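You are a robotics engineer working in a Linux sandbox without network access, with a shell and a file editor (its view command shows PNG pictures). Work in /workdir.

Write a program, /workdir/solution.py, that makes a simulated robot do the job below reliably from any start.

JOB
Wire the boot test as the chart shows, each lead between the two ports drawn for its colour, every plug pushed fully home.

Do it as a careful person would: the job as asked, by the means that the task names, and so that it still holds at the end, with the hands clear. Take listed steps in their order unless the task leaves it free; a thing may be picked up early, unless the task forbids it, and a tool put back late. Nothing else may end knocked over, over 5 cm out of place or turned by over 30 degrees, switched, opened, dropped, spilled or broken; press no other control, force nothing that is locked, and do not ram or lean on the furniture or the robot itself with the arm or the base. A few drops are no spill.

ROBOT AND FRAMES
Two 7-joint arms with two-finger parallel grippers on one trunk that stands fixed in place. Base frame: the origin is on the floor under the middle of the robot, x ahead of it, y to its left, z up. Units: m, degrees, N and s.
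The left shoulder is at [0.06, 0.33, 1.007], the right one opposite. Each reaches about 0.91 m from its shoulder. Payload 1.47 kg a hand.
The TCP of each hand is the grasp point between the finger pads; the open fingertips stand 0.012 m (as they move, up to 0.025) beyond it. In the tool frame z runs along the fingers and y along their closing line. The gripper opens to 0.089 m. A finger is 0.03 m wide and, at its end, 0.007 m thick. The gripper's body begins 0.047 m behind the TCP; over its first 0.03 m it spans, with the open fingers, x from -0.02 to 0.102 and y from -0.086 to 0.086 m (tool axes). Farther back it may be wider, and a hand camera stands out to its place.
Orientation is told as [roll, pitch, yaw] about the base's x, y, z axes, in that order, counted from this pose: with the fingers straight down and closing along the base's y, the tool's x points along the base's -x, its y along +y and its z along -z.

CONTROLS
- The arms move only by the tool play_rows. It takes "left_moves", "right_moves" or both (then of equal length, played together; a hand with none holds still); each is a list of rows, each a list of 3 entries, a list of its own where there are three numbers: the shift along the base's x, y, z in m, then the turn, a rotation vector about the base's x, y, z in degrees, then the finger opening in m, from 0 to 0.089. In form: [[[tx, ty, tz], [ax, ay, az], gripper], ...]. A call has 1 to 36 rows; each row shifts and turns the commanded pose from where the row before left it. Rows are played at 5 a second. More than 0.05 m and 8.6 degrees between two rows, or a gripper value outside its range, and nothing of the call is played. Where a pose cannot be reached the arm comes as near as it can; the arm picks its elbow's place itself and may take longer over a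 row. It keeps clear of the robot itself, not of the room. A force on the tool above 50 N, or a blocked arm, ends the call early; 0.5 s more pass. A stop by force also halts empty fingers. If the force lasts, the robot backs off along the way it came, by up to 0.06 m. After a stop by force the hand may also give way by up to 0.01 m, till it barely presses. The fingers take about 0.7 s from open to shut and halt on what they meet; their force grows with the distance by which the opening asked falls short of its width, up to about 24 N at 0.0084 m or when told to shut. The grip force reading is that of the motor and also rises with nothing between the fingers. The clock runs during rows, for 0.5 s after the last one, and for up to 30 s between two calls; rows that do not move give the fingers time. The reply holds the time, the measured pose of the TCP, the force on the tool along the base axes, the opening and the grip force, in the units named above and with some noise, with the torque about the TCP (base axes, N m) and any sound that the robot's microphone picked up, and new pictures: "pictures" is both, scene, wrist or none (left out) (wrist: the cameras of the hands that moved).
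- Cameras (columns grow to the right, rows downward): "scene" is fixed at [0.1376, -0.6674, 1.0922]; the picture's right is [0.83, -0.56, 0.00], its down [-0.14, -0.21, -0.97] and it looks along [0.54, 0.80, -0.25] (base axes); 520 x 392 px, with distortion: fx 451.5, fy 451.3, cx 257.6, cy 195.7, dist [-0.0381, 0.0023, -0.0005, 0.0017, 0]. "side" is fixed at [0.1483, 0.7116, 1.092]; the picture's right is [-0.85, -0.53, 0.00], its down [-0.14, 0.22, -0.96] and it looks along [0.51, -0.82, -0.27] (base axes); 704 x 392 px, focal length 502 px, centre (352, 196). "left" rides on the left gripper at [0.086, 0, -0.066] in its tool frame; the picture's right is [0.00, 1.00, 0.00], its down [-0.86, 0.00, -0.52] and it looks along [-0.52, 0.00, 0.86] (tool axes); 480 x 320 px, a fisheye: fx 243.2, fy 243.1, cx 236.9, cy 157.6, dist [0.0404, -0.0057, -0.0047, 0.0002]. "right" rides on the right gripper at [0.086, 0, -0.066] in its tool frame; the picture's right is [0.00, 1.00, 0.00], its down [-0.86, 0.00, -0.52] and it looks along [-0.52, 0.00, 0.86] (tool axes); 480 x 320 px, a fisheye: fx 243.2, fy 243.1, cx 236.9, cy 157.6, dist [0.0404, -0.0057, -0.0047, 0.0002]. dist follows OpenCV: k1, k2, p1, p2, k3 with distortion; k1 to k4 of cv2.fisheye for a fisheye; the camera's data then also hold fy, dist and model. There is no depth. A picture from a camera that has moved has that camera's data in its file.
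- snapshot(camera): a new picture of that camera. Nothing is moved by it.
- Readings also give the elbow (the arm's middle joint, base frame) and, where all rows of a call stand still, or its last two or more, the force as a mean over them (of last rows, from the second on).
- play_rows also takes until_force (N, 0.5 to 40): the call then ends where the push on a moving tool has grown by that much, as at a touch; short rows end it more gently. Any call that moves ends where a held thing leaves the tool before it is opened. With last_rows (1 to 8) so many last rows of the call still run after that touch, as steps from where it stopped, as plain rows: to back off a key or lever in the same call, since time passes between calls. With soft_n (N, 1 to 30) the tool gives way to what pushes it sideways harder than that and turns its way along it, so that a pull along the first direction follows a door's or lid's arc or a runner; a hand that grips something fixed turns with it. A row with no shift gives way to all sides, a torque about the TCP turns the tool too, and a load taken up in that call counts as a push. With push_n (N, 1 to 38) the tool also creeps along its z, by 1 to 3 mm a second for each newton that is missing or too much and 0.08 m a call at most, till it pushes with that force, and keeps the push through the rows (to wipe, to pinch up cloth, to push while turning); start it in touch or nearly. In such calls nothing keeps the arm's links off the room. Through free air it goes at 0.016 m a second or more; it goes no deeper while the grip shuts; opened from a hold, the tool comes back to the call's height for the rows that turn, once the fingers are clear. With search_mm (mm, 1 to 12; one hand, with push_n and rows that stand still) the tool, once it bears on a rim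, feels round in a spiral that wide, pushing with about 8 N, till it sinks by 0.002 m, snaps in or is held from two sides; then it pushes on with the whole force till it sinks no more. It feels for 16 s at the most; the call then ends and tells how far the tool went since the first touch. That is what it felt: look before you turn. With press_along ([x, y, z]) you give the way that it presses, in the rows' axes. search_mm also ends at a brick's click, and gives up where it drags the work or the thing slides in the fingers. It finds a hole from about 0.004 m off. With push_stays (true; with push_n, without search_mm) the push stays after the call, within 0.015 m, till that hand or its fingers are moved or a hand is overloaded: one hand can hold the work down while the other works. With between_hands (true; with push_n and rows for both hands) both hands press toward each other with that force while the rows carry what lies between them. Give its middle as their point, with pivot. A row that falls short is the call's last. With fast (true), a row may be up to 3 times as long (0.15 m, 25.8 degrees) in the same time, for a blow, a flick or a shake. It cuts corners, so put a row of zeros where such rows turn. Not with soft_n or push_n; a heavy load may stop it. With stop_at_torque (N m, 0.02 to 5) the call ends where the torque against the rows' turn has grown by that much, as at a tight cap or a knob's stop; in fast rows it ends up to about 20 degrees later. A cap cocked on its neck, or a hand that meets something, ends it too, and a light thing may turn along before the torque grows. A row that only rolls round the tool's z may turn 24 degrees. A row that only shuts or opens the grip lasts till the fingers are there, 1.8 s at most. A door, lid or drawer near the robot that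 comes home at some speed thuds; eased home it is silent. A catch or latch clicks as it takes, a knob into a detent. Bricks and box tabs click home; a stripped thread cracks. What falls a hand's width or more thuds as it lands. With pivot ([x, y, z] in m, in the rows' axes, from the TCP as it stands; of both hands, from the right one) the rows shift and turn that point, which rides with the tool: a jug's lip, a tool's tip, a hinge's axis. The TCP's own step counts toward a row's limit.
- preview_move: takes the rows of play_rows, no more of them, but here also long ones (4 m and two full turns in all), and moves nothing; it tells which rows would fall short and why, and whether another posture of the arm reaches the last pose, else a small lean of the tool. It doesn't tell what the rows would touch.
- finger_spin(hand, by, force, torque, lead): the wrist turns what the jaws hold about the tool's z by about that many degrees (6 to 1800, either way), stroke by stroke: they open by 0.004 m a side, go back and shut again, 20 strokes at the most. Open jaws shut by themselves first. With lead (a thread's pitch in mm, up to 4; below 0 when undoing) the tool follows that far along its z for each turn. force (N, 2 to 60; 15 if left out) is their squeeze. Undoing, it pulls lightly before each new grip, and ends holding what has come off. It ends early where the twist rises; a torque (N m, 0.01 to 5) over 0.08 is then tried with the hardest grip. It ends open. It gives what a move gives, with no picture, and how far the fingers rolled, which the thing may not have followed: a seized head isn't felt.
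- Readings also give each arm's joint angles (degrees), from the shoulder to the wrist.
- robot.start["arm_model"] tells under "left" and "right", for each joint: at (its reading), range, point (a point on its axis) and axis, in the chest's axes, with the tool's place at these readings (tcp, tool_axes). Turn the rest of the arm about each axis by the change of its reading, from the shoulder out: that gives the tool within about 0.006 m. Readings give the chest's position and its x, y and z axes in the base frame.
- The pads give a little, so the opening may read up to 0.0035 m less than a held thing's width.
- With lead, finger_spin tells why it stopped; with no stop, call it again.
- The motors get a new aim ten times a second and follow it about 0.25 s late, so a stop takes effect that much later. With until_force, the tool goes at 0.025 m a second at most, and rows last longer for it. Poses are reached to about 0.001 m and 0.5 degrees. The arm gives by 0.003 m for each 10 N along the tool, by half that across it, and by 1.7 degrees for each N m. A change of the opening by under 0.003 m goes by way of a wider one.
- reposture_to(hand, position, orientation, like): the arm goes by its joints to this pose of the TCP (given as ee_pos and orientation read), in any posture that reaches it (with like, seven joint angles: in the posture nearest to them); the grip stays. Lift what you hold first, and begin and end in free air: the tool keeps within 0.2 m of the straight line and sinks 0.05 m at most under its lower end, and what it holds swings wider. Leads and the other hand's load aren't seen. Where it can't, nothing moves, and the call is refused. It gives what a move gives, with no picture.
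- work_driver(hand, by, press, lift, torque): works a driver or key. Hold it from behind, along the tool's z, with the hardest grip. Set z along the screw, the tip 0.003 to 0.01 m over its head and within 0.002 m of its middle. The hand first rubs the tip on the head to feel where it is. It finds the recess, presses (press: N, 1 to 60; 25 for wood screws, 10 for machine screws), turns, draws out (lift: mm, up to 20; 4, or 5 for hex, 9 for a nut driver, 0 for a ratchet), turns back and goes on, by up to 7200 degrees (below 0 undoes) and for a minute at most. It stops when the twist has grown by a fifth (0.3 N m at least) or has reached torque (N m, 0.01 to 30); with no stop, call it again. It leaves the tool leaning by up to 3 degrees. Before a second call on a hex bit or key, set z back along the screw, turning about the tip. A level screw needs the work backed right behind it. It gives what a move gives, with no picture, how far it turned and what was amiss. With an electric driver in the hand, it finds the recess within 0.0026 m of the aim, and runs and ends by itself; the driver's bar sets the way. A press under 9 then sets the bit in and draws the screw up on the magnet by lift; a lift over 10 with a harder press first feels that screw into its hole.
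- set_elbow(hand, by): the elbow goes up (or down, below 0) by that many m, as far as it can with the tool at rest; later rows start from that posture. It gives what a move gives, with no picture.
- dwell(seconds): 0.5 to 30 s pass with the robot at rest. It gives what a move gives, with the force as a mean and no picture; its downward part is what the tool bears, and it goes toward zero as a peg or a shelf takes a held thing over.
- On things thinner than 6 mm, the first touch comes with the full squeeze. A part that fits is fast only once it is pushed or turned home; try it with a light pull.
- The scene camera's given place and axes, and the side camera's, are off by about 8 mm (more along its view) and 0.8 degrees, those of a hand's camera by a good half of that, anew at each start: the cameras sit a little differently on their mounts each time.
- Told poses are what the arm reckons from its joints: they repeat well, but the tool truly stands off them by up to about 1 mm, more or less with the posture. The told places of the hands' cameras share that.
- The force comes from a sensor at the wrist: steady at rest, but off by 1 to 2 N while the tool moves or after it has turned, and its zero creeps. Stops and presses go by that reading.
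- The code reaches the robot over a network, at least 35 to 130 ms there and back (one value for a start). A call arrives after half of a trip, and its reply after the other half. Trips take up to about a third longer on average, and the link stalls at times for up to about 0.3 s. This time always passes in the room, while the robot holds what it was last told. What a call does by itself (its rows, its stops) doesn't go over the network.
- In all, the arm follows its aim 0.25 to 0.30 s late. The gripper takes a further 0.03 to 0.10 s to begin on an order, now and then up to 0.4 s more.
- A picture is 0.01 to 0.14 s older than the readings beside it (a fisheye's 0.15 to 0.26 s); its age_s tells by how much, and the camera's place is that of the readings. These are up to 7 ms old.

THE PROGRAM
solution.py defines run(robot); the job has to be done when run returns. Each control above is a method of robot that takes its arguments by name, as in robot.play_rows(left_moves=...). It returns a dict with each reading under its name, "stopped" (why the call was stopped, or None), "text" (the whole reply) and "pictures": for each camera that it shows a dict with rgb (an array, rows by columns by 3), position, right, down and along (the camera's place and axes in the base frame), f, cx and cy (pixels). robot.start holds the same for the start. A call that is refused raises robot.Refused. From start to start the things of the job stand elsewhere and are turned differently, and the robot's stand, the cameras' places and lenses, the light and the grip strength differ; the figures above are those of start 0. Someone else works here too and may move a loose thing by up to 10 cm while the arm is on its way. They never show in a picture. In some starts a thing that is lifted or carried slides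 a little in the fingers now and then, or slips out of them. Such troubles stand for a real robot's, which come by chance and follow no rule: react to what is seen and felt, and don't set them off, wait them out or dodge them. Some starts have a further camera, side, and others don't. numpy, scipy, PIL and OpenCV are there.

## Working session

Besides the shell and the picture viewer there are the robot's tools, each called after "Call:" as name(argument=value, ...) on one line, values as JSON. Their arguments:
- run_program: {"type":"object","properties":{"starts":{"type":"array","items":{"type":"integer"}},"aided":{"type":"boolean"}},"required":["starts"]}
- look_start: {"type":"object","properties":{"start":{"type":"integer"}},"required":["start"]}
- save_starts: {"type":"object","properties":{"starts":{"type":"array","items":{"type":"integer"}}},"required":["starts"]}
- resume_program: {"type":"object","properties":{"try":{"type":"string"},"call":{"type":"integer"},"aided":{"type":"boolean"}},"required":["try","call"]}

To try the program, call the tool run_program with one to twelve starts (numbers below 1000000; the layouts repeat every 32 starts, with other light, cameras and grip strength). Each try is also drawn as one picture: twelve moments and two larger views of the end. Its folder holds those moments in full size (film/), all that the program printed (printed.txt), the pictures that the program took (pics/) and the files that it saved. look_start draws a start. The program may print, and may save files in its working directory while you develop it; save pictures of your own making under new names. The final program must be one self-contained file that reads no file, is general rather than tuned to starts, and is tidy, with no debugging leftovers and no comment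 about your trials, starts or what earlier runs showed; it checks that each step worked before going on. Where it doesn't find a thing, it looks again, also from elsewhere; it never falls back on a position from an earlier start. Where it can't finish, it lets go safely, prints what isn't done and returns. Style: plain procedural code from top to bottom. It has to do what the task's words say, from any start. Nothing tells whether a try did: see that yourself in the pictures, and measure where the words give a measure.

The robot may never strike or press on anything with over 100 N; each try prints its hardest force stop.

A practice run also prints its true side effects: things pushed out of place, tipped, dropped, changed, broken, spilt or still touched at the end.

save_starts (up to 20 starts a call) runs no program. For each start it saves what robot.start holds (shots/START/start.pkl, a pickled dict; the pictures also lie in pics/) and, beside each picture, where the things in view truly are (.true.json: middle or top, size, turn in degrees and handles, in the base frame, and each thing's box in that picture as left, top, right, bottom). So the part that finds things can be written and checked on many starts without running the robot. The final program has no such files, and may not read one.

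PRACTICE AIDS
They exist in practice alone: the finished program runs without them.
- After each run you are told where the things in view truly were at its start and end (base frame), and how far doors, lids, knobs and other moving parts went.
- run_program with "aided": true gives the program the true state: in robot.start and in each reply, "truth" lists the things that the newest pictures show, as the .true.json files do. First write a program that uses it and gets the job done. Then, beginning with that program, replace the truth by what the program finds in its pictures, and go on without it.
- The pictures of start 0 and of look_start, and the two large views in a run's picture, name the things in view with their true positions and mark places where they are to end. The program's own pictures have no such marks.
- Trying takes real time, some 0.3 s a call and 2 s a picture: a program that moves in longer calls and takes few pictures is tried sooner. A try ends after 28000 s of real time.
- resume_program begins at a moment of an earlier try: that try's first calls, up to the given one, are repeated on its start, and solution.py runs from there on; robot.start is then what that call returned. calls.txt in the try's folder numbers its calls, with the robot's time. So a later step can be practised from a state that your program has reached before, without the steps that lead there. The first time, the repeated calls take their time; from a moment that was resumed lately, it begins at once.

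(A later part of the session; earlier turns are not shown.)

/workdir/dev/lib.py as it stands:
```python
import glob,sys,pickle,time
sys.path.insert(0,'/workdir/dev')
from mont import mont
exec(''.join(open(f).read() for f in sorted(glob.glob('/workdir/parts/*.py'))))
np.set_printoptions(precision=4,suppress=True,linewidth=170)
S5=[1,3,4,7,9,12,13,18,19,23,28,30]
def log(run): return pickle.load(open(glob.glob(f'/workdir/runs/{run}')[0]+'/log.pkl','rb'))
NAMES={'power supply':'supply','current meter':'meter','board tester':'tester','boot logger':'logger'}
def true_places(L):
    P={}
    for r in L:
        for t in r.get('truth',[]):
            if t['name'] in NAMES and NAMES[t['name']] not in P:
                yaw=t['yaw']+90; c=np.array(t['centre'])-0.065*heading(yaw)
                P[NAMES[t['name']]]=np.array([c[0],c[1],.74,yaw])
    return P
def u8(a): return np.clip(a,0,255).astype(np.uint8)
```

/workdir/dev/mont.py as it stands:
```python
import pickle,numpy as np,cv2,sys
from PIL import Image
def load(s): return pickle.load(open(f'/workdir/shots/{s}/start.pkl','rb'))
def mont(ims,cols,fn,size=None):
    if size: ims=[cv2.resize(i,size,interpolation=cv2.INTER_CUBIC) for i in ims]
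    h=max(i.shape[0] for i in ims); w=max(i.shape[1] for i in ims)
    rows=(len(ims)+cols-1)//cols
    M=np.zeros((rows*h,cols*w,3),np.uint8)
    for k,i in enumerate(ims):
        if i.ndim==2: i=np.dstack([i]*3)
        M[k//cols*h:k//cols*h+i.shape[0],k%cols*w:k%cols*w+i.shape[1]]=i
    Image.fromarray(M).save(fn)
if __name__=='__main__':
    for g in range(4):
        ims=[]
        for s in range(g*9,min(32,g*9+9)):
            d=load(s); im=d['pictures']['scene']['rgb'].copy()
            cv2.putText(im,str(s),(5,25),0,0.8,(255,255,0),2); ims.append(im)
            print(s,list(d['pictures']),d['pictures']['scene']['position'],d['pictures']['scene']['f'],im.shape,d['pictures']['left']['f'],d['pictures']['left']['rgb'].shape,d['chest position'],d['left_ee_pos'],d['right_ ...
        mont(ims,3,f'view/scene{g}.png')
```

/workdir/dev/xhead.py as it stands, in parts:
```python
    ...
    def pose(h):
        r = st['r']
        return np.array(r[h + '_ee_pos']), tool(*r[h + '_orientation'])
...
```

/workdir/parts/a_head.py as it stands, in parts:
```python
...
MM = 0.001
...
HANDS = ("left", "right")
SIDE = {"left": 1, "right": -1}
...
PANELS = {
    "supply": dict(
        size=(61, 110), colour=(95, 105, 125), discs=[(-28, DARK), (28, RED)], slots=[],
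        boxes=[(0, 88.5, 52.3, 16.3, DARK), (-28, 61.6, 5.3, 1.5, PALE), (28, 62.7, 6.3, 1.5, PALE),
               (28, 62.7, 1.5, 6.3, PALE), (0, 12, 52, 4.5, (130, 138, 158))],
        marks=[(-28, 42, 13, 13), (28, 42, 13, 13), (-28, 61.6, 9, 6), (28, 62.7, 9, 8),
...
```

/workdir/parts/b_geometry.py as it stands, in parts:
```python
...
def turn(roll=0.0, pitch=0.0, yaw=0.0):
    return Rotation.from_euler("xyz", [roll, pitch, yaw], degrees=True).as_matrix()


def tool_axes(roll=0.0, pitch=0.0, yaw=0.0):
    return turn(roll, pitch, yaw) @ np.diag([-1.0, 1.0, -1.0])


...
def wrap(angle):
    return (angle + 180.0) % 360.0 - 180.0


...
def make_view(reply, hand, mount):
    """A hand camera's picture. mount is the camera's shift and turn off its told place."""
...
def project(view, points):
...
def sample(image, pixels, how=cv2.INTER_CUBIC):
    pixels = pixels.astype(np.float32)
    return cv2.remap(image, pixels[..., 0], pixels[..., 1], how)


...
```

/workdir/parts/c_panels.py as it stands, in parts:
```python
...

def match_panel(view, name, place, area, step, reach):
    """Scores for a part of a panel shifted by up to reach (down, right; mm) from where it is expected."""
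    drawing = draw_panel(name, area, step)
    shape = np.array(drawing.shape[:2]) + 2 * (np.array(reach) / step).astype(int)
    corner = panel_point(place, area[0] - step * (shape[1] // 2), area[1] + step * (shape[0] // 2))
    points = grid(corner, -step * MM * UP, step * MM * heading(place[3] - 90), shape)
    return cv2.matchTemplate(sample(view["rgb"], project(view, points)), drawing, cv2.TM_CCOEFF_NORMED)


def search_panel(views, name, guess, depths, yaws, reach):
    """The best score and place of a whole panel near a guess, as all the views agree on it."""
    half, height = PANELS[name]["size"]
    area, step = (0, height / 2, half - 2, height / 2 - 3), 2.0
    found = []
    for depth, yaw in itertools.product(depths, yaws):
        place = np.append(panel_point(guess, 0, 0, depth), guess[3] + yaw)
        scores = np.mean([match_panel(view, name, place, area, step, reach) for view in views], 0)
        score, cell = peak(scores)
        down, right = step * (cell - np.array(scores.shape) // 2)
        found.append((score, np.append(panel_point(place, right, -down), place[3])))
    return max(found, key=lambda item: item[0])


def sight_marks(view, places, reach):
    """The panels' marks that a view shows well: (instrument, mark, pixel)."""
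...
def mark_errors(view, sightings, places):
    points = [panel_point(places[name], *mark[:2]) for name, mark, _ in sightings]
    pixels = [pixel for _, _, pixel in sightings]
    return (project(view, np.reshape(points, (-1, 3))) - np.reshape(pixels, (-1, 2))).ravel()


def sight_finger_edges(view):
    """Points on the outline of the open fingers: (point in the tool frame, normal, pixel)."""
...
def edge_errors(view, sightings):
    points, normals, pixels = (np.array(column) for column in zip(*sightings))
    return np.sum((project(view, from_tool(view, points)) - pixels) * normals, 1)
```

View /workdir/view/a.png

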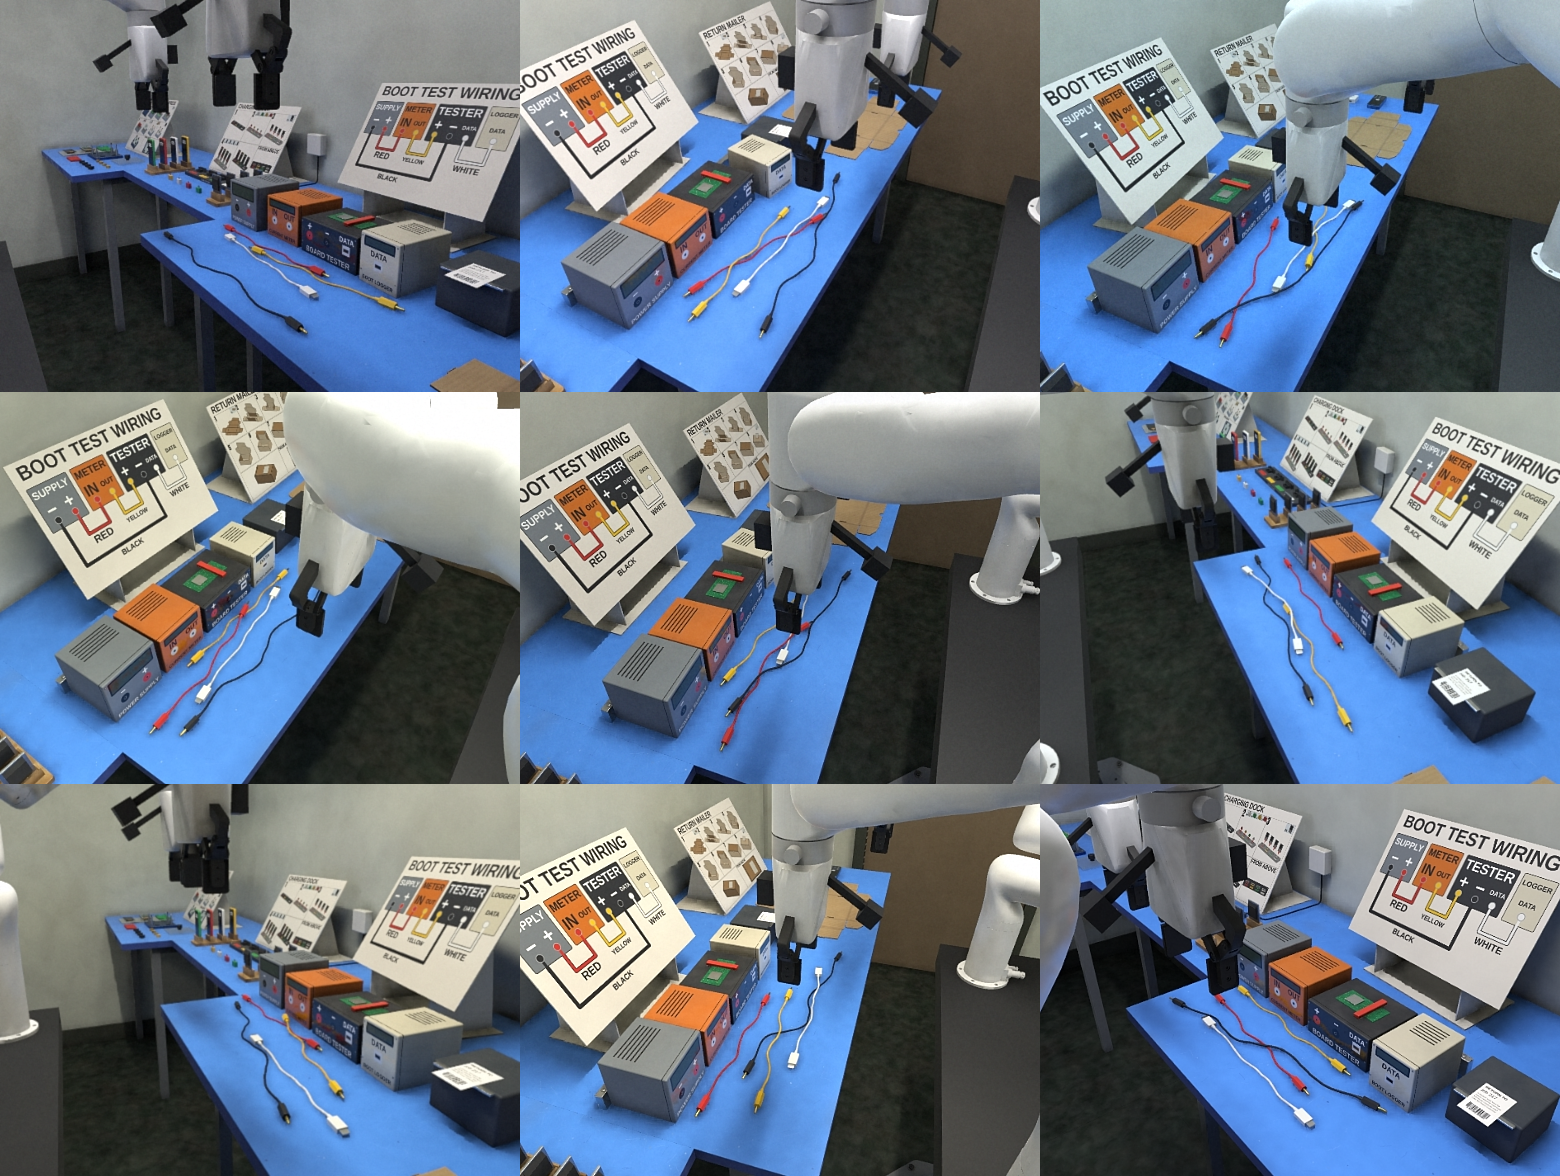

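View /workdir/start0/pics/000_scene.png

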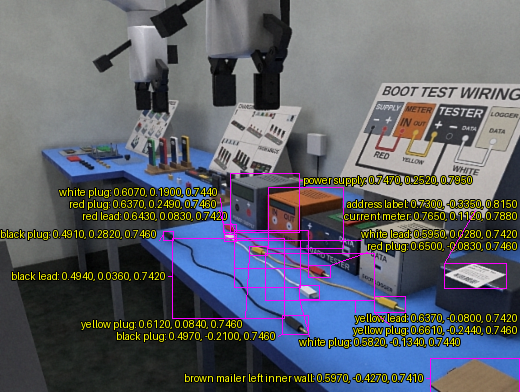

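```bash
cd /workdir && cat > dev/s1.py <<'E'
from lib import *
import json
for s in range(32):
    T={}
    for f in glob.glob(f'/workdir/shots/{s}/**/*.true.json',recursive=True):
        j=json.load(open(f))
        for t in (j if isinstance(j,list) else j.get('things')):
            T[(t['name'],tuple(t.get('centre',())))]=t
    P=true_places([{'truth':list(T.values())}]); m=P['meter']
    o=[]
    for c in COLOURS:
        ps=sorted([t for t in T.values() if t['name']==c+' plug'],key=lambda t:-t['centre'][1])
        o.append(c[0]+' '+' '.join('(%3.0f,%4.0f,%4.0f)'%((m[0]-t['centre'][0])*1000,(t['centre'][1]-m[1])*1000,wrap(t['yaw']+90)) for t in ps))
    print('%2d %.2f %5.2f'%(s,m[0],m[1]),' '.join(o))
print(list(T.values())[:3])
E
python dev/s1.py
```

```text
 0 0.70  0.11 r ( 63, 137,  92) ( 50,-195, -88) y ( 88, -28,  99) ( 39,-356, -81) w ( 93,  78,  85) (118,-246, -95) b (209, 170,  91) (203,-322, -89)
 1 0.60  0.01 r ( 33, 155,  84) ( 67,-175, -96) y (108, -59,  82) (157,-386, -92) w (169, -37,  99) ( 94,-352, -80) b (153, 148,  82) (220,-340, -98)
 2 0.70  0.11 r ( 89, 145, 101) ( 26,-181, -79) y ( 89,  36,  93) ( 73,-295, -87) w (151, -39,  88) (161,-364, -92) b (158,  81,  94) (124,-409, -86)Traceback (most recent call last):
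  File "/workdir/dev/s1.py", line 9, in <module>
    P=true_places([{'truth':list(T.values())}]); m=P['meter']
                                                   ~^^^^^^^^^
KeyError: 'meter'
```

```bash
cd /workdir && sed -i "s/; m=P\['meter'\]/; m=P['meter'] if 'meter' in P else (P['tester']+[0,.153,0,0] if 'tester' in P else true_places(log(f'005_start{s}'))['meter'])/" dev/s1.py && python dev/s1.py
```

```text
 0 0.70  0.11 r ( 63, 137,  92) ( 50,-195, -88) y ( 88, -28,  99) ( 39,-356, -81) w ( 93,  78,  85) (118,-246, -95) b (209, 170,  91) (203,-322, -89)
 1 0.60  0.01 r ( 33, 155,  84) ( 67,-175, -96) y (108, -59,  82) (157,-386, -92) w (169, -37,  99) ( 94,-352, -80) b (153, 148,  82) (220,-340, -98)
 2 0.70  0.11 r ( 89, 145, 101) ( 26,-181, -79) y ( 89,  36,  93) ( 73,-295, -87) w (151, -39,  88) (161,-364, -92) b (158,  81,  94) (124,-409, -86)
 3 0.70  0.16 r ( 44,  70,  75) (166,-237,-111) y ( 82, 110,  88) ( 87,-221, -93) w (122,  25,  85) (150,-299, -96) b (207,  81,  98) (139,-406, -82)
 4 0.65 -0.04 r (128, 131, 107) ( 29,-185, -73) y ( 77,  35,  94) ( 54,-296, -85) w (160,  -4,  90) (163,-329, -90) b (225,  63,  94) (187,-427, -86)Traceback (most recent call last):
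  File "/workdir/dev/s1.py", line 9, in <module>
    P=true_places([{'truth':list(T.values())}]); m=P['meter'] if 'meter' in P else (P['tester']+[0,.153,0,0] if 'tester' in P else true_places(log(f'005_start{s}'))['meter'])
                                                                                                                                               ~~~^^^^^^^^^^^^^^^^^
  File "/workdir/dev/lib.py", line 7, in log
    def log(run): return pickle.load(open(glob.glob(f'/workdir/runs/{run}')[0]+'/log.pkl','rb'))
                                          ~~~~~~~~~~~~~~~~~~~~~~~~~~~~~~~~~^^^
IndexError: list index out of range
```

```bash
cd /workdir && cat > dev/s2.py <<'E'
from lib import *
import json
st=pickle.load(open('shots/0/start.pkl','rb'))
for h in HANDS:
    m=st['arm_model'][h]
    print(h, m if not isinstance(m,dict) else json.dumps(m,default=lambda a:np.round(a,4).tolist()))
print({k:v for k,v in st['arm_model'].items() if k not in HANDS})
for s in range(32):
    st=pickle.load(open(f'shots/{s}/start.pkl','rb'))
    T={}
    for f in glob.glob(f'/workdir/shots/{s}/**/*.true.json',recursive=True):
        j=json.load(open(f))
        for t in (j if isinstance(j,list) else j.get('things')): T[t['name']]=t
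    P=true_places([{'truth':list(T.values())}])
    print(s,st['chest position'],st['chest axes'][0],P.get('meter'),T.get('address label',{}).get('centre'))
E
python dev/s2.py
```

```text
left {"at": [70.32, -21.86, -46.72, 117.59, -16.07, 78.22, -150.83], "range": [[-175.0, 175.0], [-116.0, 118.0], [-175.0, 175.0], [-3.0, 181.0], [-175.0, 175.0], [-95.0, 178.0], [-175.0, 175.0]], "point": [[0.06, 0.33, 0.0], [0.06, 0.33, 0.0], [0.0233, 0.4327, 0.2719], [0.0705, 0.4141, 0.2853], [0.3872, 0.2625, 0.2885], [0.3872, 0.2625, 0.2885], [0.4536, 0.2255, 0.1915]], "axis": [[0.0, 0.0, -1.0], [0.9416, 0.3368, 0.0], [0.1254, -0.3506, -0.9281], [0.418, 0.8671, -0.2711], [-0.8555, 0.476, 0.2036], [0.4862, 0.8738, 0.0], [-0.0004, 0.0002, 1.0]], "slides": [false, false, false, false, false, false, false], "tcp": [0.4537, 0.2255, 0.0417], "tool_axes": [[-1.0, -0.0013, -0.0004], [-0.0013, 1.0, -0.0002], [0.0004, -0.0002, -1.0]]}
right {"at": [80.2, -31.55, -45.72, 117.65, -22.08, 85.84, -139.28], "range": [[-175.0, 175.0], [-116.0, 118.0], [-175.0, 175.0], [-3.0, 181.0], [-175.0, 175.0], [-95.0, 178.0], [-175.0, 175.0]], "point": [[0.06, -0.33, 0.0], [0.06, -0.33, 0.0], [0.0339, -0.4811, 0.2497], [0.0763, -0.4567, 0.2689], [0.3581, -0.2526, 0.3159], [0.3581, -0.2526, 0.3159], [0.4158, -0.203, 0.219]], "axis": [[0.0, 0.0, 1.0], [-0.9854, 0.1703, 0.0], [-0.0891, -0.5156, 0.8522], [-0.5841, 0.7201, 0.3746], [0.756, 0.6506, -0.0718], [-0.6523, 0.758, -0.0003], [0.0008, 0.0003, -1.0]], "slides": [false, false, false, false, false, false, false], "tcp": [0.4159, -0.2029, 0.0692], "tool_axes": [[-1.0, 0.0001, -0.0008], [0.0001, 1.0, 0.0003], [0.0008, 0.0003, -1.0]]}
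{}
0 [0.0, -0.0001, 1.0068] [1.0, -0.0002, 0.0] [0.7   0.112 0.74  0.   ] [0.73, -0.335, 0.815]
1 [0.0, 0.0001, 1.007] [1.0, -0.0002, 0.0] [0.6   0.012 0.74  0.   ] [0.63, -0.435, 0.815]
2 [-0.0, 0.0, 1.0071] [1.0, -0.0002, 0.0] [0.7   0.112 0.74  0.   ] [0.73, -0.335, 0.815]
3 [-0.0, -0.0001, 1.0071] [1.0, -0.0002, 0.0] None [0.73, -0.285, 0.815]
4 [0.0001, -0.0, 1.007] [1.0, -0.0002, 0.0] [ 0.65  -0.038  0.74   0.   ] None
5 [-0.0001, -0.0001, 1.0068] [1.0, -0.0002, 0.0] None [0.68, -0.435, 0.815]
6 [-0.0001, 0.0001, 1.0069] [1.0, -0.0002, 0.0] None [0.68, -0.385, 0.815]
7 [0.0001, -0.0001, 1.007] [1.0, -0.0002, 0.0] [ 0.7   -0.038  0.74   0.   ] None
8 [-0.0001, -0.0, 1.007] [1.0, -0.0002, 0.0] [0.65  0.012 0.74  0.   ] [0.68, -0.435, 0.815]
9 [0.0, 0.0, 1.007] [1.0, 0.0, 0.0] None [0.68, -0.485, 0.815]
10 [-0.0, 0.0001, 1.0072] [1.0, -0.0002, 0.0] None [0.68, -0.385, 0.815]
11 [0.0, 0.0, 1.007] [1.0, -0.0002, 0.0] None [0.68, -0.385, 0.815]
12 [-0.0001, 0.0001, 1.007] [1.0, -0.0002, 0.0] None [0.73, -0.385, 0.815]
13 [0.0, -0.0, 1.0069] [1.0, -0.0002, 0.0] None [0.63, -0.335, 0.815]
14 [-0.0002, 0.0001, 1.007] [1.0, -0.0002, 0.0] None [0.73, -0.335, 0.815]
15 [-0.0001, -0.0, 1.007] [1.0, -0.0002, 0.0] [0.7   0.112 0.74  0.   ] [0.73, -0.335, 0.815]
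16 [-0.0001, 0.0, 1.0069] [1.0, -0.0002, 0.0] None [0.68, -0.385, 0.815]
17 [0.0001, -0.0, 1.0068] [1.0, -0.0002, 0.0] None [0.68, -0.285, 0.815]
18 [-0.0001, -0.0, 1.0069] [1.0, -0.0002, 0.0] [ 0.7   -0.038  0.74   0.   ] None
19 [0.0, 0.0001, 1.007] [1.0, -0.0002, 0.0] [0.65  0.062 0.74  0.   ] [0.68, -0.385, 0.815]
20 [0.0002, 0.0001, 1.007] [1.0, -0.0002, 0.0] None [0.73, -0.335, 0.815]
21 [-0.0001, 0.0001, 1.0071] [1.0, -0.0002, 0.0] [0.65  0.112 0.74  0.   ] [0.68, -0.335, 0.815]
22 [-0.0002, 0.0001, 1.007] [1.0, -0.0002, 0.0] None [0.68, -0.335, 0.815]
23 [0.0002, 0.0001, 1.007] [1.0, -0.0002, 0.0] [0.65  0.162 0.74  0.   ] [0.68, -0.285, 0.815]
24 [-0.0, 0.0001, 1.0071] [1.0, -0.0002, 0.0] [ 0.6   -0.038  0.74   0.   ] None
25 [0.0001, -0.0001, 1.0072] [1.0, -0.0002, 0.0] None None
26 [0.0, 0.0, 1.0069] [1.0, -0.0002, 0.0] [0.7   0.162 0.74  0.   ] [0.73, -0.285, 0.815]
27 [0.0002, 0.0002, 1.0071] [1.0, -0.0002, 0.0] [0.6   0.162 0.74  0.   ] [0.63, -0.285, 0.815]
28 [-0.0, 0.0001, 1.007] [1.0, 0.0, 0.0] [0.6   0.112 0.74  0.   ] None
29 [-0.0, 0.0, 1.007] [1.0, -0.0002, 0.0] None [0.63, -0.435, 0.815]
30 [-0.0, -0.0002, 1.007] [1.0, -0.0002, 0.0] [0.7   0.012 0.74  0.   ] None
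31 [-0.0, 0.0001, 1.0071] [1.0, 0.0, 0.0] [0.6   0.112 0.74  0.   ] None
```

```bash
cd /workdir
cat > parts/e_motion.py <<'E'
# ---------------------------------------------------------------- moving
# A pose is [x, y, z, roll, pitch, yaw] of the point between the shut fingertips.

def hand_yaw(hand, yaw):
    """A yaw, counted the way round that this wrist can turn."""
    return wrap(yaw - SIDE[hand] * 120) + SIDE[hand] * 120


def tcp_of(pose):
    return pose[:3] - TIP_REACH * tool_axes(*pose[3:])[:, 2]


def pose_of(job, hand):
    roll, pitch, yaw = job["reply"][hand + "_orientation"]
    tip = job["reply"][hand + "_ee_pos"] + TIP_REACH * tool_axes(roll, pitch, yaw)[:, 2]
    return np.append(tip, [roll, pitch, hand_yaw(hand, yaw)])


def shifted(pose, shift):
    return pose + np.append(shift, np.zeros(3))


def in_reach(job, hand, pose):
    fingers = tool_axes(*pose[3:])[:, 2]
    line = pose[:3] - WRIST_HEIGHT * fingers - job["shoulders"][hand]
    return np.hypot(line @ fingers, np.linalg.norm(np.cross(line, fingers)) - WRIST_OFFSET) < ARM_LENGTH


def rows_along(poses, opening):
    rows = []
    for first, last in zip(poses, poses[1:]):
        spin = Rotation.from_matrix(tool_axes(*last[3:]) @ tool_axes(*first[3:]).T).as_rotvec(degrees=True)
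        rows.append([(tcp_of(last) - tcp_of(first)).tolist(), spin.tolist(), opening])
    return rows


def play(job, goals, step=0.03, rests=2, **options):
    """Takes the hands straight toward their goals in one call."""
    gaps = np.array([goal - pose_of(job, hand) for hand, goal in goals.items()])
    count = max(np.linalg.norm(gaps[:, :3], axis=1).max() / step, np.abs(gaps[:, 3:]).sum(1).max() / 8)
    count = int(np.clip(np.ceil(count), 1, 36 - rests))
    for hand, goal in goals.items():
        poses = list(np.linspace(pose_of(job, hand), goal, count + 1)) + [goal] * rests
        options[hand + "_moves"] = rows_along(poses, job["opening"][hand])
    job["reply"] = job["robot"].play_rows(**options)
    return job["reply"]


def arrived(job, goals):
    gaps = np.abs([goal - pose_of(job, hand) for hand, goal in goals.items()])
    return gaps[:, :3].max() < 0.004 and gaps[:, 3:].max() < 2


def move(job, goals, **options):
    """A move through free air; tells whether the hands got there."""
    if any(np.abs(goal - pose_of(job, hand))[3:].sum() > 200 for hand, goal in goals.items()):
        play(job, {hand: (goal + pose_of(job, hand)) / 2 for hand, goal in goals.items()})
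    play(job, goals, **options)
    return arrived(job, goals)


def grip(job, hand, opening):
    job["opening"][hand] = opening
    return play(job, {hand: pose_of(job, hand)})[hand + "_gripper_width"]


def reposture(job, hand, pose):
    """Takes a hand to a pose in free air with its arm in the usual working posture."""
    try:
        job["reply"] = job["robot"].reposture_to(hand=hand, position=tcp_of(pose).tolist(),
                                                 orientation=pose[3:].tolist(), like=WORKING_POSTURE)
    except job["robot"].Refused:
        move(job, {hand: pose})


def look(job, goals):
    move(job, goals, rests=3, pictures="wrist")
    return [make_view(job["reply"], hand, job["mounts"][hand]) for hand in goals]


def both_hands(middle, back, apart, height, pitch, yaw):
    """Mirrored poses for the two hands about a point."""
    return {hand: np.append(middle + [-back, side * apart, height], [0, pitch, side * yaw])
            for hand, side in SIDE.items()}


E
cat > parts/f_calibrate.py <<'E'
# ---------------------------------------------------------------- finding the instruments

def row_middle(places):
    """The point on the bench below the middle of the row of panels."""
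    meter = places["meter"]
    return np.array([meter[0], meter[1] - 0.09, meter[2]])


def find_meter(job):
    """The meter's rough place, or None."""
    for back, aside in ((0, 0), (0.08, 0.12), (0.08, -0.12), (-0.06, 0)):
        views = look(job, both_hands(FIRST_LOOK + [-back, aside, 0], 0, 0.17, 0, -10, 0))
        guess = np.append(FIRST_LOOK + [0.23, aside, -0.22], 0)
        score, place = search_panel(views, "meter", guess, range(-200, 201, 10), [0], (100, 500))
        if score > PANEL_SCORE:
            return place
    return None


def find_panel(views, name, guess, reach):
    """The rough place of a panel that stands on the bench near a guess, or None."""
    found = [search_panel([view], name, guess, range(-120, 41, 8), [-20, -10, 0, 10, 20], (8, reach)) + (view,)
             for view in views]
    _, place, view = max(found, key=lambda item: item[0])
    place[2] = guess[2]
    score, place = search_panel([view], name, place, range(-16, 17, 2), range(-9, 10, 3), (0, 20))
    return place if score > PANEL_SCORE else None


def adjust(job, views, edge_views, reach):
    """Fits the cameras' mounts and the instruments' places to what the views show."""
    places, mounts = job["places"], job["mounts"]
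    marks = [(view, sight_marks(view, places, reach)) for view in views]
    edges = [(view, sight_finger_edges(view)) for view in edge_views]

    def errors(x):
        mounts["left"][:], mounts["right"][:] = x[:6] * MOUNT_SPREAD, x[6:12] * MOUNT_SPREAD
        for name, change in zip(places, x[13:].reshape(-1, 3)):
            places[name] = guesses[name] + [change[0] * MM, change[1] * MM, x[12] * MM, change[2]]
        return np.concatenate([mark_errors(view, seen, places) for view, seen in marks]
                              + [edge_errors(view, seen) for view, seen in edges if seen]
                              + [0.2 * x[:12], 0.005 * x[12:]])

    guesses = dict(places)
    fit = least_squares(errors, np.zeros(13 + 3 * len(places)), loss="soft_l1", f_scale=0.3)
    return np.median(np.abs(errors(fit.x)))


def calibrate(job):
    """Finds the four instruments and how the hand cameras sit on their mounts; tells whether that worked."""
    meter = find_meter(job)
    if meter is None:
        return False
    middle = row_middle({"meter": meter})
    views = look(job, both_hands(middle, *OVERVIEW))
    places = {name: find_panel(views, name, meter, 450) for name in PANELS}
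    if any(place is None for place in places.values()):
        return False
    job["places"] = places
    adjust(job, views, [], 12)
    for stand in CLOSE_LOOKS:
        views += look(job, both_hands(row_middle(places), *stand))
    adjust(job, views, [], 12)
    return adjust(job, views, views[-2:], 4) < 0.5


E
python - <<'E'
import re
p='/workdir/parts/a_head.py'; s=open(p).read()
s=s.rstrip('\n')+'''

# The arm: fingertips beyond the TCP, wrist above them and beside their axis, shoulder to wrist at a safe stretch.
TIP_REACH, WRIST_HEIGHT, WRIST_OFFSET, ARM_LENGTH = 0.025, 0.272, 0.076, 0.635
WORKING_POSTURE = [40, -15, 0, 130, 0, 55, -145]
MOUNT_SPREAD = np.array([0.003, 0.003, 0.006, 0.006, 0.006, 0.006])

FIRST_LOOK = np.array([0.42, 0.0, 0.965])
# Where both hands look from: back from the panels, aside from the row's middle, height, pitch, yaw.
OVERVIEW = (0.205, 0.17, 0.225, -10, 0)
CLOSE_LOOKS = [(0.11, 0.15, 0.11, -10, 45), (0.10, 0.15, 0.10, -30, 0), (0.18, 0.20, 0.06, 15, 0)]
PANEL_SCORE = 0.35


'''
open(p,'w').write(s)
p='/workdir/parts/c_panels.py'; s=open(p).read()
s=s.replace('''    return cv2.matchTemplate(sample(view["rgb"], project(view, points)), drawing, cv2.TM_CCOEFF_NORMED)
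''','''    image = sample(view["rgb"], project(view, points))
    scores = cv2.matchTemplate(image, drawing, cv2.TM_CCOEFF_NORMED)
    if by_colour:
        scores += 3 * np.minimum(cv2.matchTemplate(image, drawing, cv2.TM_CCORR_NORMED) - 0.93, 0)
    return scores
''').replace('def match_panel(view, name, place, area, step, reach):','def match_panel(view, name, place, area, step, reach, by_colour=False):').replace('match_panel(view, name, place, area, step, reach) for view','match_panel(view, name, place, area, step, reach, True) for view')
open(p,'w').write(s)
E
cat > dev/e5.py <<'E'
from lib import *
for s in S5:
    L=log(f'005_start{s}'); T=true_places(L)
    job=dict(mounts={h:np.zeros(6) for h in HANDS})
    V=lambda i:[make_view(L[i],h,job['mounts'][h]) for h in HANDS]
    seq=iter([1,2,8,4,7])
    import lib
    lib.look=lambda job,goals:V(next(seq))
    sp=search_panel
    sc=[]
    def spy(*a):
        r=sp(*a); sc.append(round(float(r[0]),2)); return r
    lib.search_panel=spy
    t=time.time(); ok=calibrate(job)
    print(s,ok,round(time.time()-t,1),sc[::3],np.round([(job['places'][n]-T[n])*[1000,1000,1000,1] for n in PANELS],1).tolist())
    print('    ',(job['mounts']['left']*1000).round(1),(job['mounts']['right']*1000).round(1))
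E
python dev/e5.py
```

```text
1 True 17.9 [0.75, 0.89, 0.85, 0.83, 0.91] [[0.2, 0.4, -0.3, -0.1], [0.1, 0.4, -0.3, 0.2], [0.2, 0.2, -0.3, -0.0], [0.0, -0.2, -0.3, 0.1]]
     [ 3.8  2.6  1.  -1.6 -8.2  3.5] [-1.8 -1.3 -1.2 -1.8 10.6  1.8]
3 True 19.5 [0.81, 0.9, 0.82, 0.84, 0.92] [[1.5, -1.3, -0.2, -0.2], [0.7, -1.3, -0.2, -0.1], [0.0, -0.4, -0.2, -0.0], [-0.5, 0.8, -0.2, 0.0]]
     [-0.7 -0.8 -2.7 -1.1  7.5  1.8] [ 2.4  0.3 -3.4 -1.  -1.1  0.9]
4 True 17.1 [0.54, 0.92, 0.8, 0.82, 0.87] [[-0.8, -0.9, -0.7, 0.2], [-1.0, -0.2, -0.7, 0.1], [-1.2, 0.0, -0.7, 0.0], [-1.6, 0.1, -0.7, 0.3]]
     [ 3.   2.  -4.1 -4.7  7.4 -0.2] [ 2.3 -0.4 -2.2  0.9 -5.9 -4.3]
7 True 19.6 [0.41, 0.92, 0.87, 0.84, 0.9] [[-0.1, -0.7, -0.3, -0.2], [-0.4, -0.9, -0.3, 0.0], [-0.8, -0.8, -0.3, -0.1], [-0.9, -1.3, -0.3, 0.2]]
     [ 5.6  0.6  3.3 -6.  -7.1  6.7] [ 2.1  1.5 -0.1 -2.6 -3.7  4.3]
9 True 18.4 [0.58, 0.92, 0.85, 0.79, 0.85] [[0.5, -0.0, -0.6, -0.0], [0.2, -0.3, -0.6, -0.2], [0.3, -0.2, -0.6, -0.0], [-0.4, 0.1, -0.6, -0.4]]
     [-0.7 -2.4  2.1 -2.5  6.9  2.8] [-3.3  4.3  7.7 -0.7  7.1  6.4]
12 True 18.6 [0.36, 0.92, 0.81, 0.75, 0.85] [[-0.3, -0.0, 0.1, -0.1], [-0.0, 0.1, 0.1, 0.1], [0.3, -0.1, 0.1, -0.1], [0.2, -0.4, 0.1, -0.1]]
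     [2.7 0.3 1.  0.9 3.2 1.6] [ 1.9  2.7 -7.5  0.9 12.7  0.7]
13 True 16.1 [0.69, 0.89, 0.83, 0.77, 0.89] [[-0.6, -0.6, -0.1, -0.0], [-0.8, -0.5, -0.1, 0.1], [-0.6, -0.7, -0.1, -0.1], [-0.8, -0.1, -0.1, -0.2]]
     [-3.8  3.7  2.7  0.9 -4.  -4.5] [ 1.6 -3.2 -2.2 -1.3 -0.4  8.5]Traceback (most recent call last):
  File "/workdir/dev/e5.py", line 14, in <module>
    t=time.time(); ok=calibrate(job)
                      ~~~~~~~~~^^^^^
  File "<string>", line 557, in calibrate
  File "/workdir/dev/e5.py", line 8, in <lambda>
    lib.look=lambda job,goals:V(next(seq))
                                ~~~~^^^^^
StopIteration
```

```bash
cd /workdir && df -h . | tail -1 && du -sh runs && python - <<'E'
p='/workdir/parts/c_panels.py'; s=open(p).read()
s=s.replace('def search_panel(views, name, guess, depths, yaws, reach):','def search_panel(views, name, guess, depths, yaws, reach, step):').replace("area, step = (0, height / 2, half - 2, height / 2 - 3), 2.0","area = (0, height / 2, half - 2, height / 2 - 3)")
open(p,'w').write(s)
p='/workdir/parts/f_calibrate.py'; s=open(p).read()
s=s.replace("0, 0.17, 0, -10, 0))","0, 0.17, 0, -25, 0))").replace("[0], (100, 500))","[0], (100, 500), 3.0)")
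s=s.replace("range(-120, 41, 8), [-20, -10, 0, 10, 20], (8, reach))","range(-120, 41, 10), [-15, 0, 15], (9, reach), 3.0)").replace("range(-9, 10, 3), (0, 20))","range(-12, 13, 3), (0, 20), 2.0)")
open(p,'w').write(s)
E
cat > dev/spy.py <<'E'


# ---- dev wrapper
import pickle as _pk, traceback as _tb, time as _time
_run = run
_LOG = []
def dbg(*a):
    _LOG.append(dict(note=" ".join(str(np.round(x, 4).tolist()) if isinstance(x, (np.ndarray, float)) else str(x) for x in a)))
class _Spy:
    def __init__(s, r):
        s._r = r; s.Refused = r.Refused; s.n = 0
        s.start = {k: v for k, v in r.start.items() if k != 'truth'}
        _LOG.append(dict(r.start, call='start', n=0))
    def __getattr__(s, name):
        def f(**kw):
            who = '/'.join(x.name for x in _tb.extract_stack()[:-1] if x.filename == __file__ and x.name not in ('run', 'play'))
            try:
                r = getattr(s._r, name)(**kw)
            except s.Refused as e:
                dbg('REFUSED', name, who, e); raise
            s.n += 1
            _LOG.append(dict(r, call=name, who=who, n=s.n, args={k: v for k, v in kw.items()}))
            return {k: v for k, v in r.items() if k != 'truth'}
        return f
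def run(robot):
    t = _time.process_time()
    try:
        _run(_Spy(robot))
    finally:
        for r in _LOG:
            if r.get('pictures'):
                r['pictures'] = {c: dict(p, rgb=cv2.imencode('.png', np.asarray(p['rgb'], np.uint8))[1]) for c, p in r['pictures'].items()}
        dbg('cpu', _time.process_time() - t)
        _pk.dump(_LOG, open('log.pkl', 'wb'))
E
cat >> dev/lib.py <<'E'
def dbg(*a): print(*a)
def log2(run):
    L=log(run)
    for r in L:
        for p in (r.get('pictures') or {}).values():
            if p['rgb'].ndim<3: p['rgb']=cv2.imdecode(p['rgb'],1)
    return L
E
cat parts/*.py - dev/spy.py > solution.py <<'E'
def run(robot):
    start = robot.start
    job = dict(robot=robot, reply=start, opening=dict.fromkeys(HANDS, WIDE_OPEN), mounts={hand: np.zeros(6) for hand in HANDS})
    for hand, pose in both_hands(FIRST_LOOK, 0, 0.2, 0.03, -10, 0).items():
        reposture(job, hand, pose)
    print(calibrate(job))
    look(job, both_hands(row_middle(job['places']), *OVERVIEW))
    look(job, both_hands(row_middle(job['places']), 0.08, 0.2, 0.14, 0, 0))
    look(job, both_hands(row_middle(job['places']), 0.08, 0.1, 0.14, 0, 0))
    _LOG.append(dict(state=dict(mounts=job['mounts'],places=job['places'])))
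E
```

```text
/dev/vda        252G  1.9G   80G   3% /
303M	runs
```

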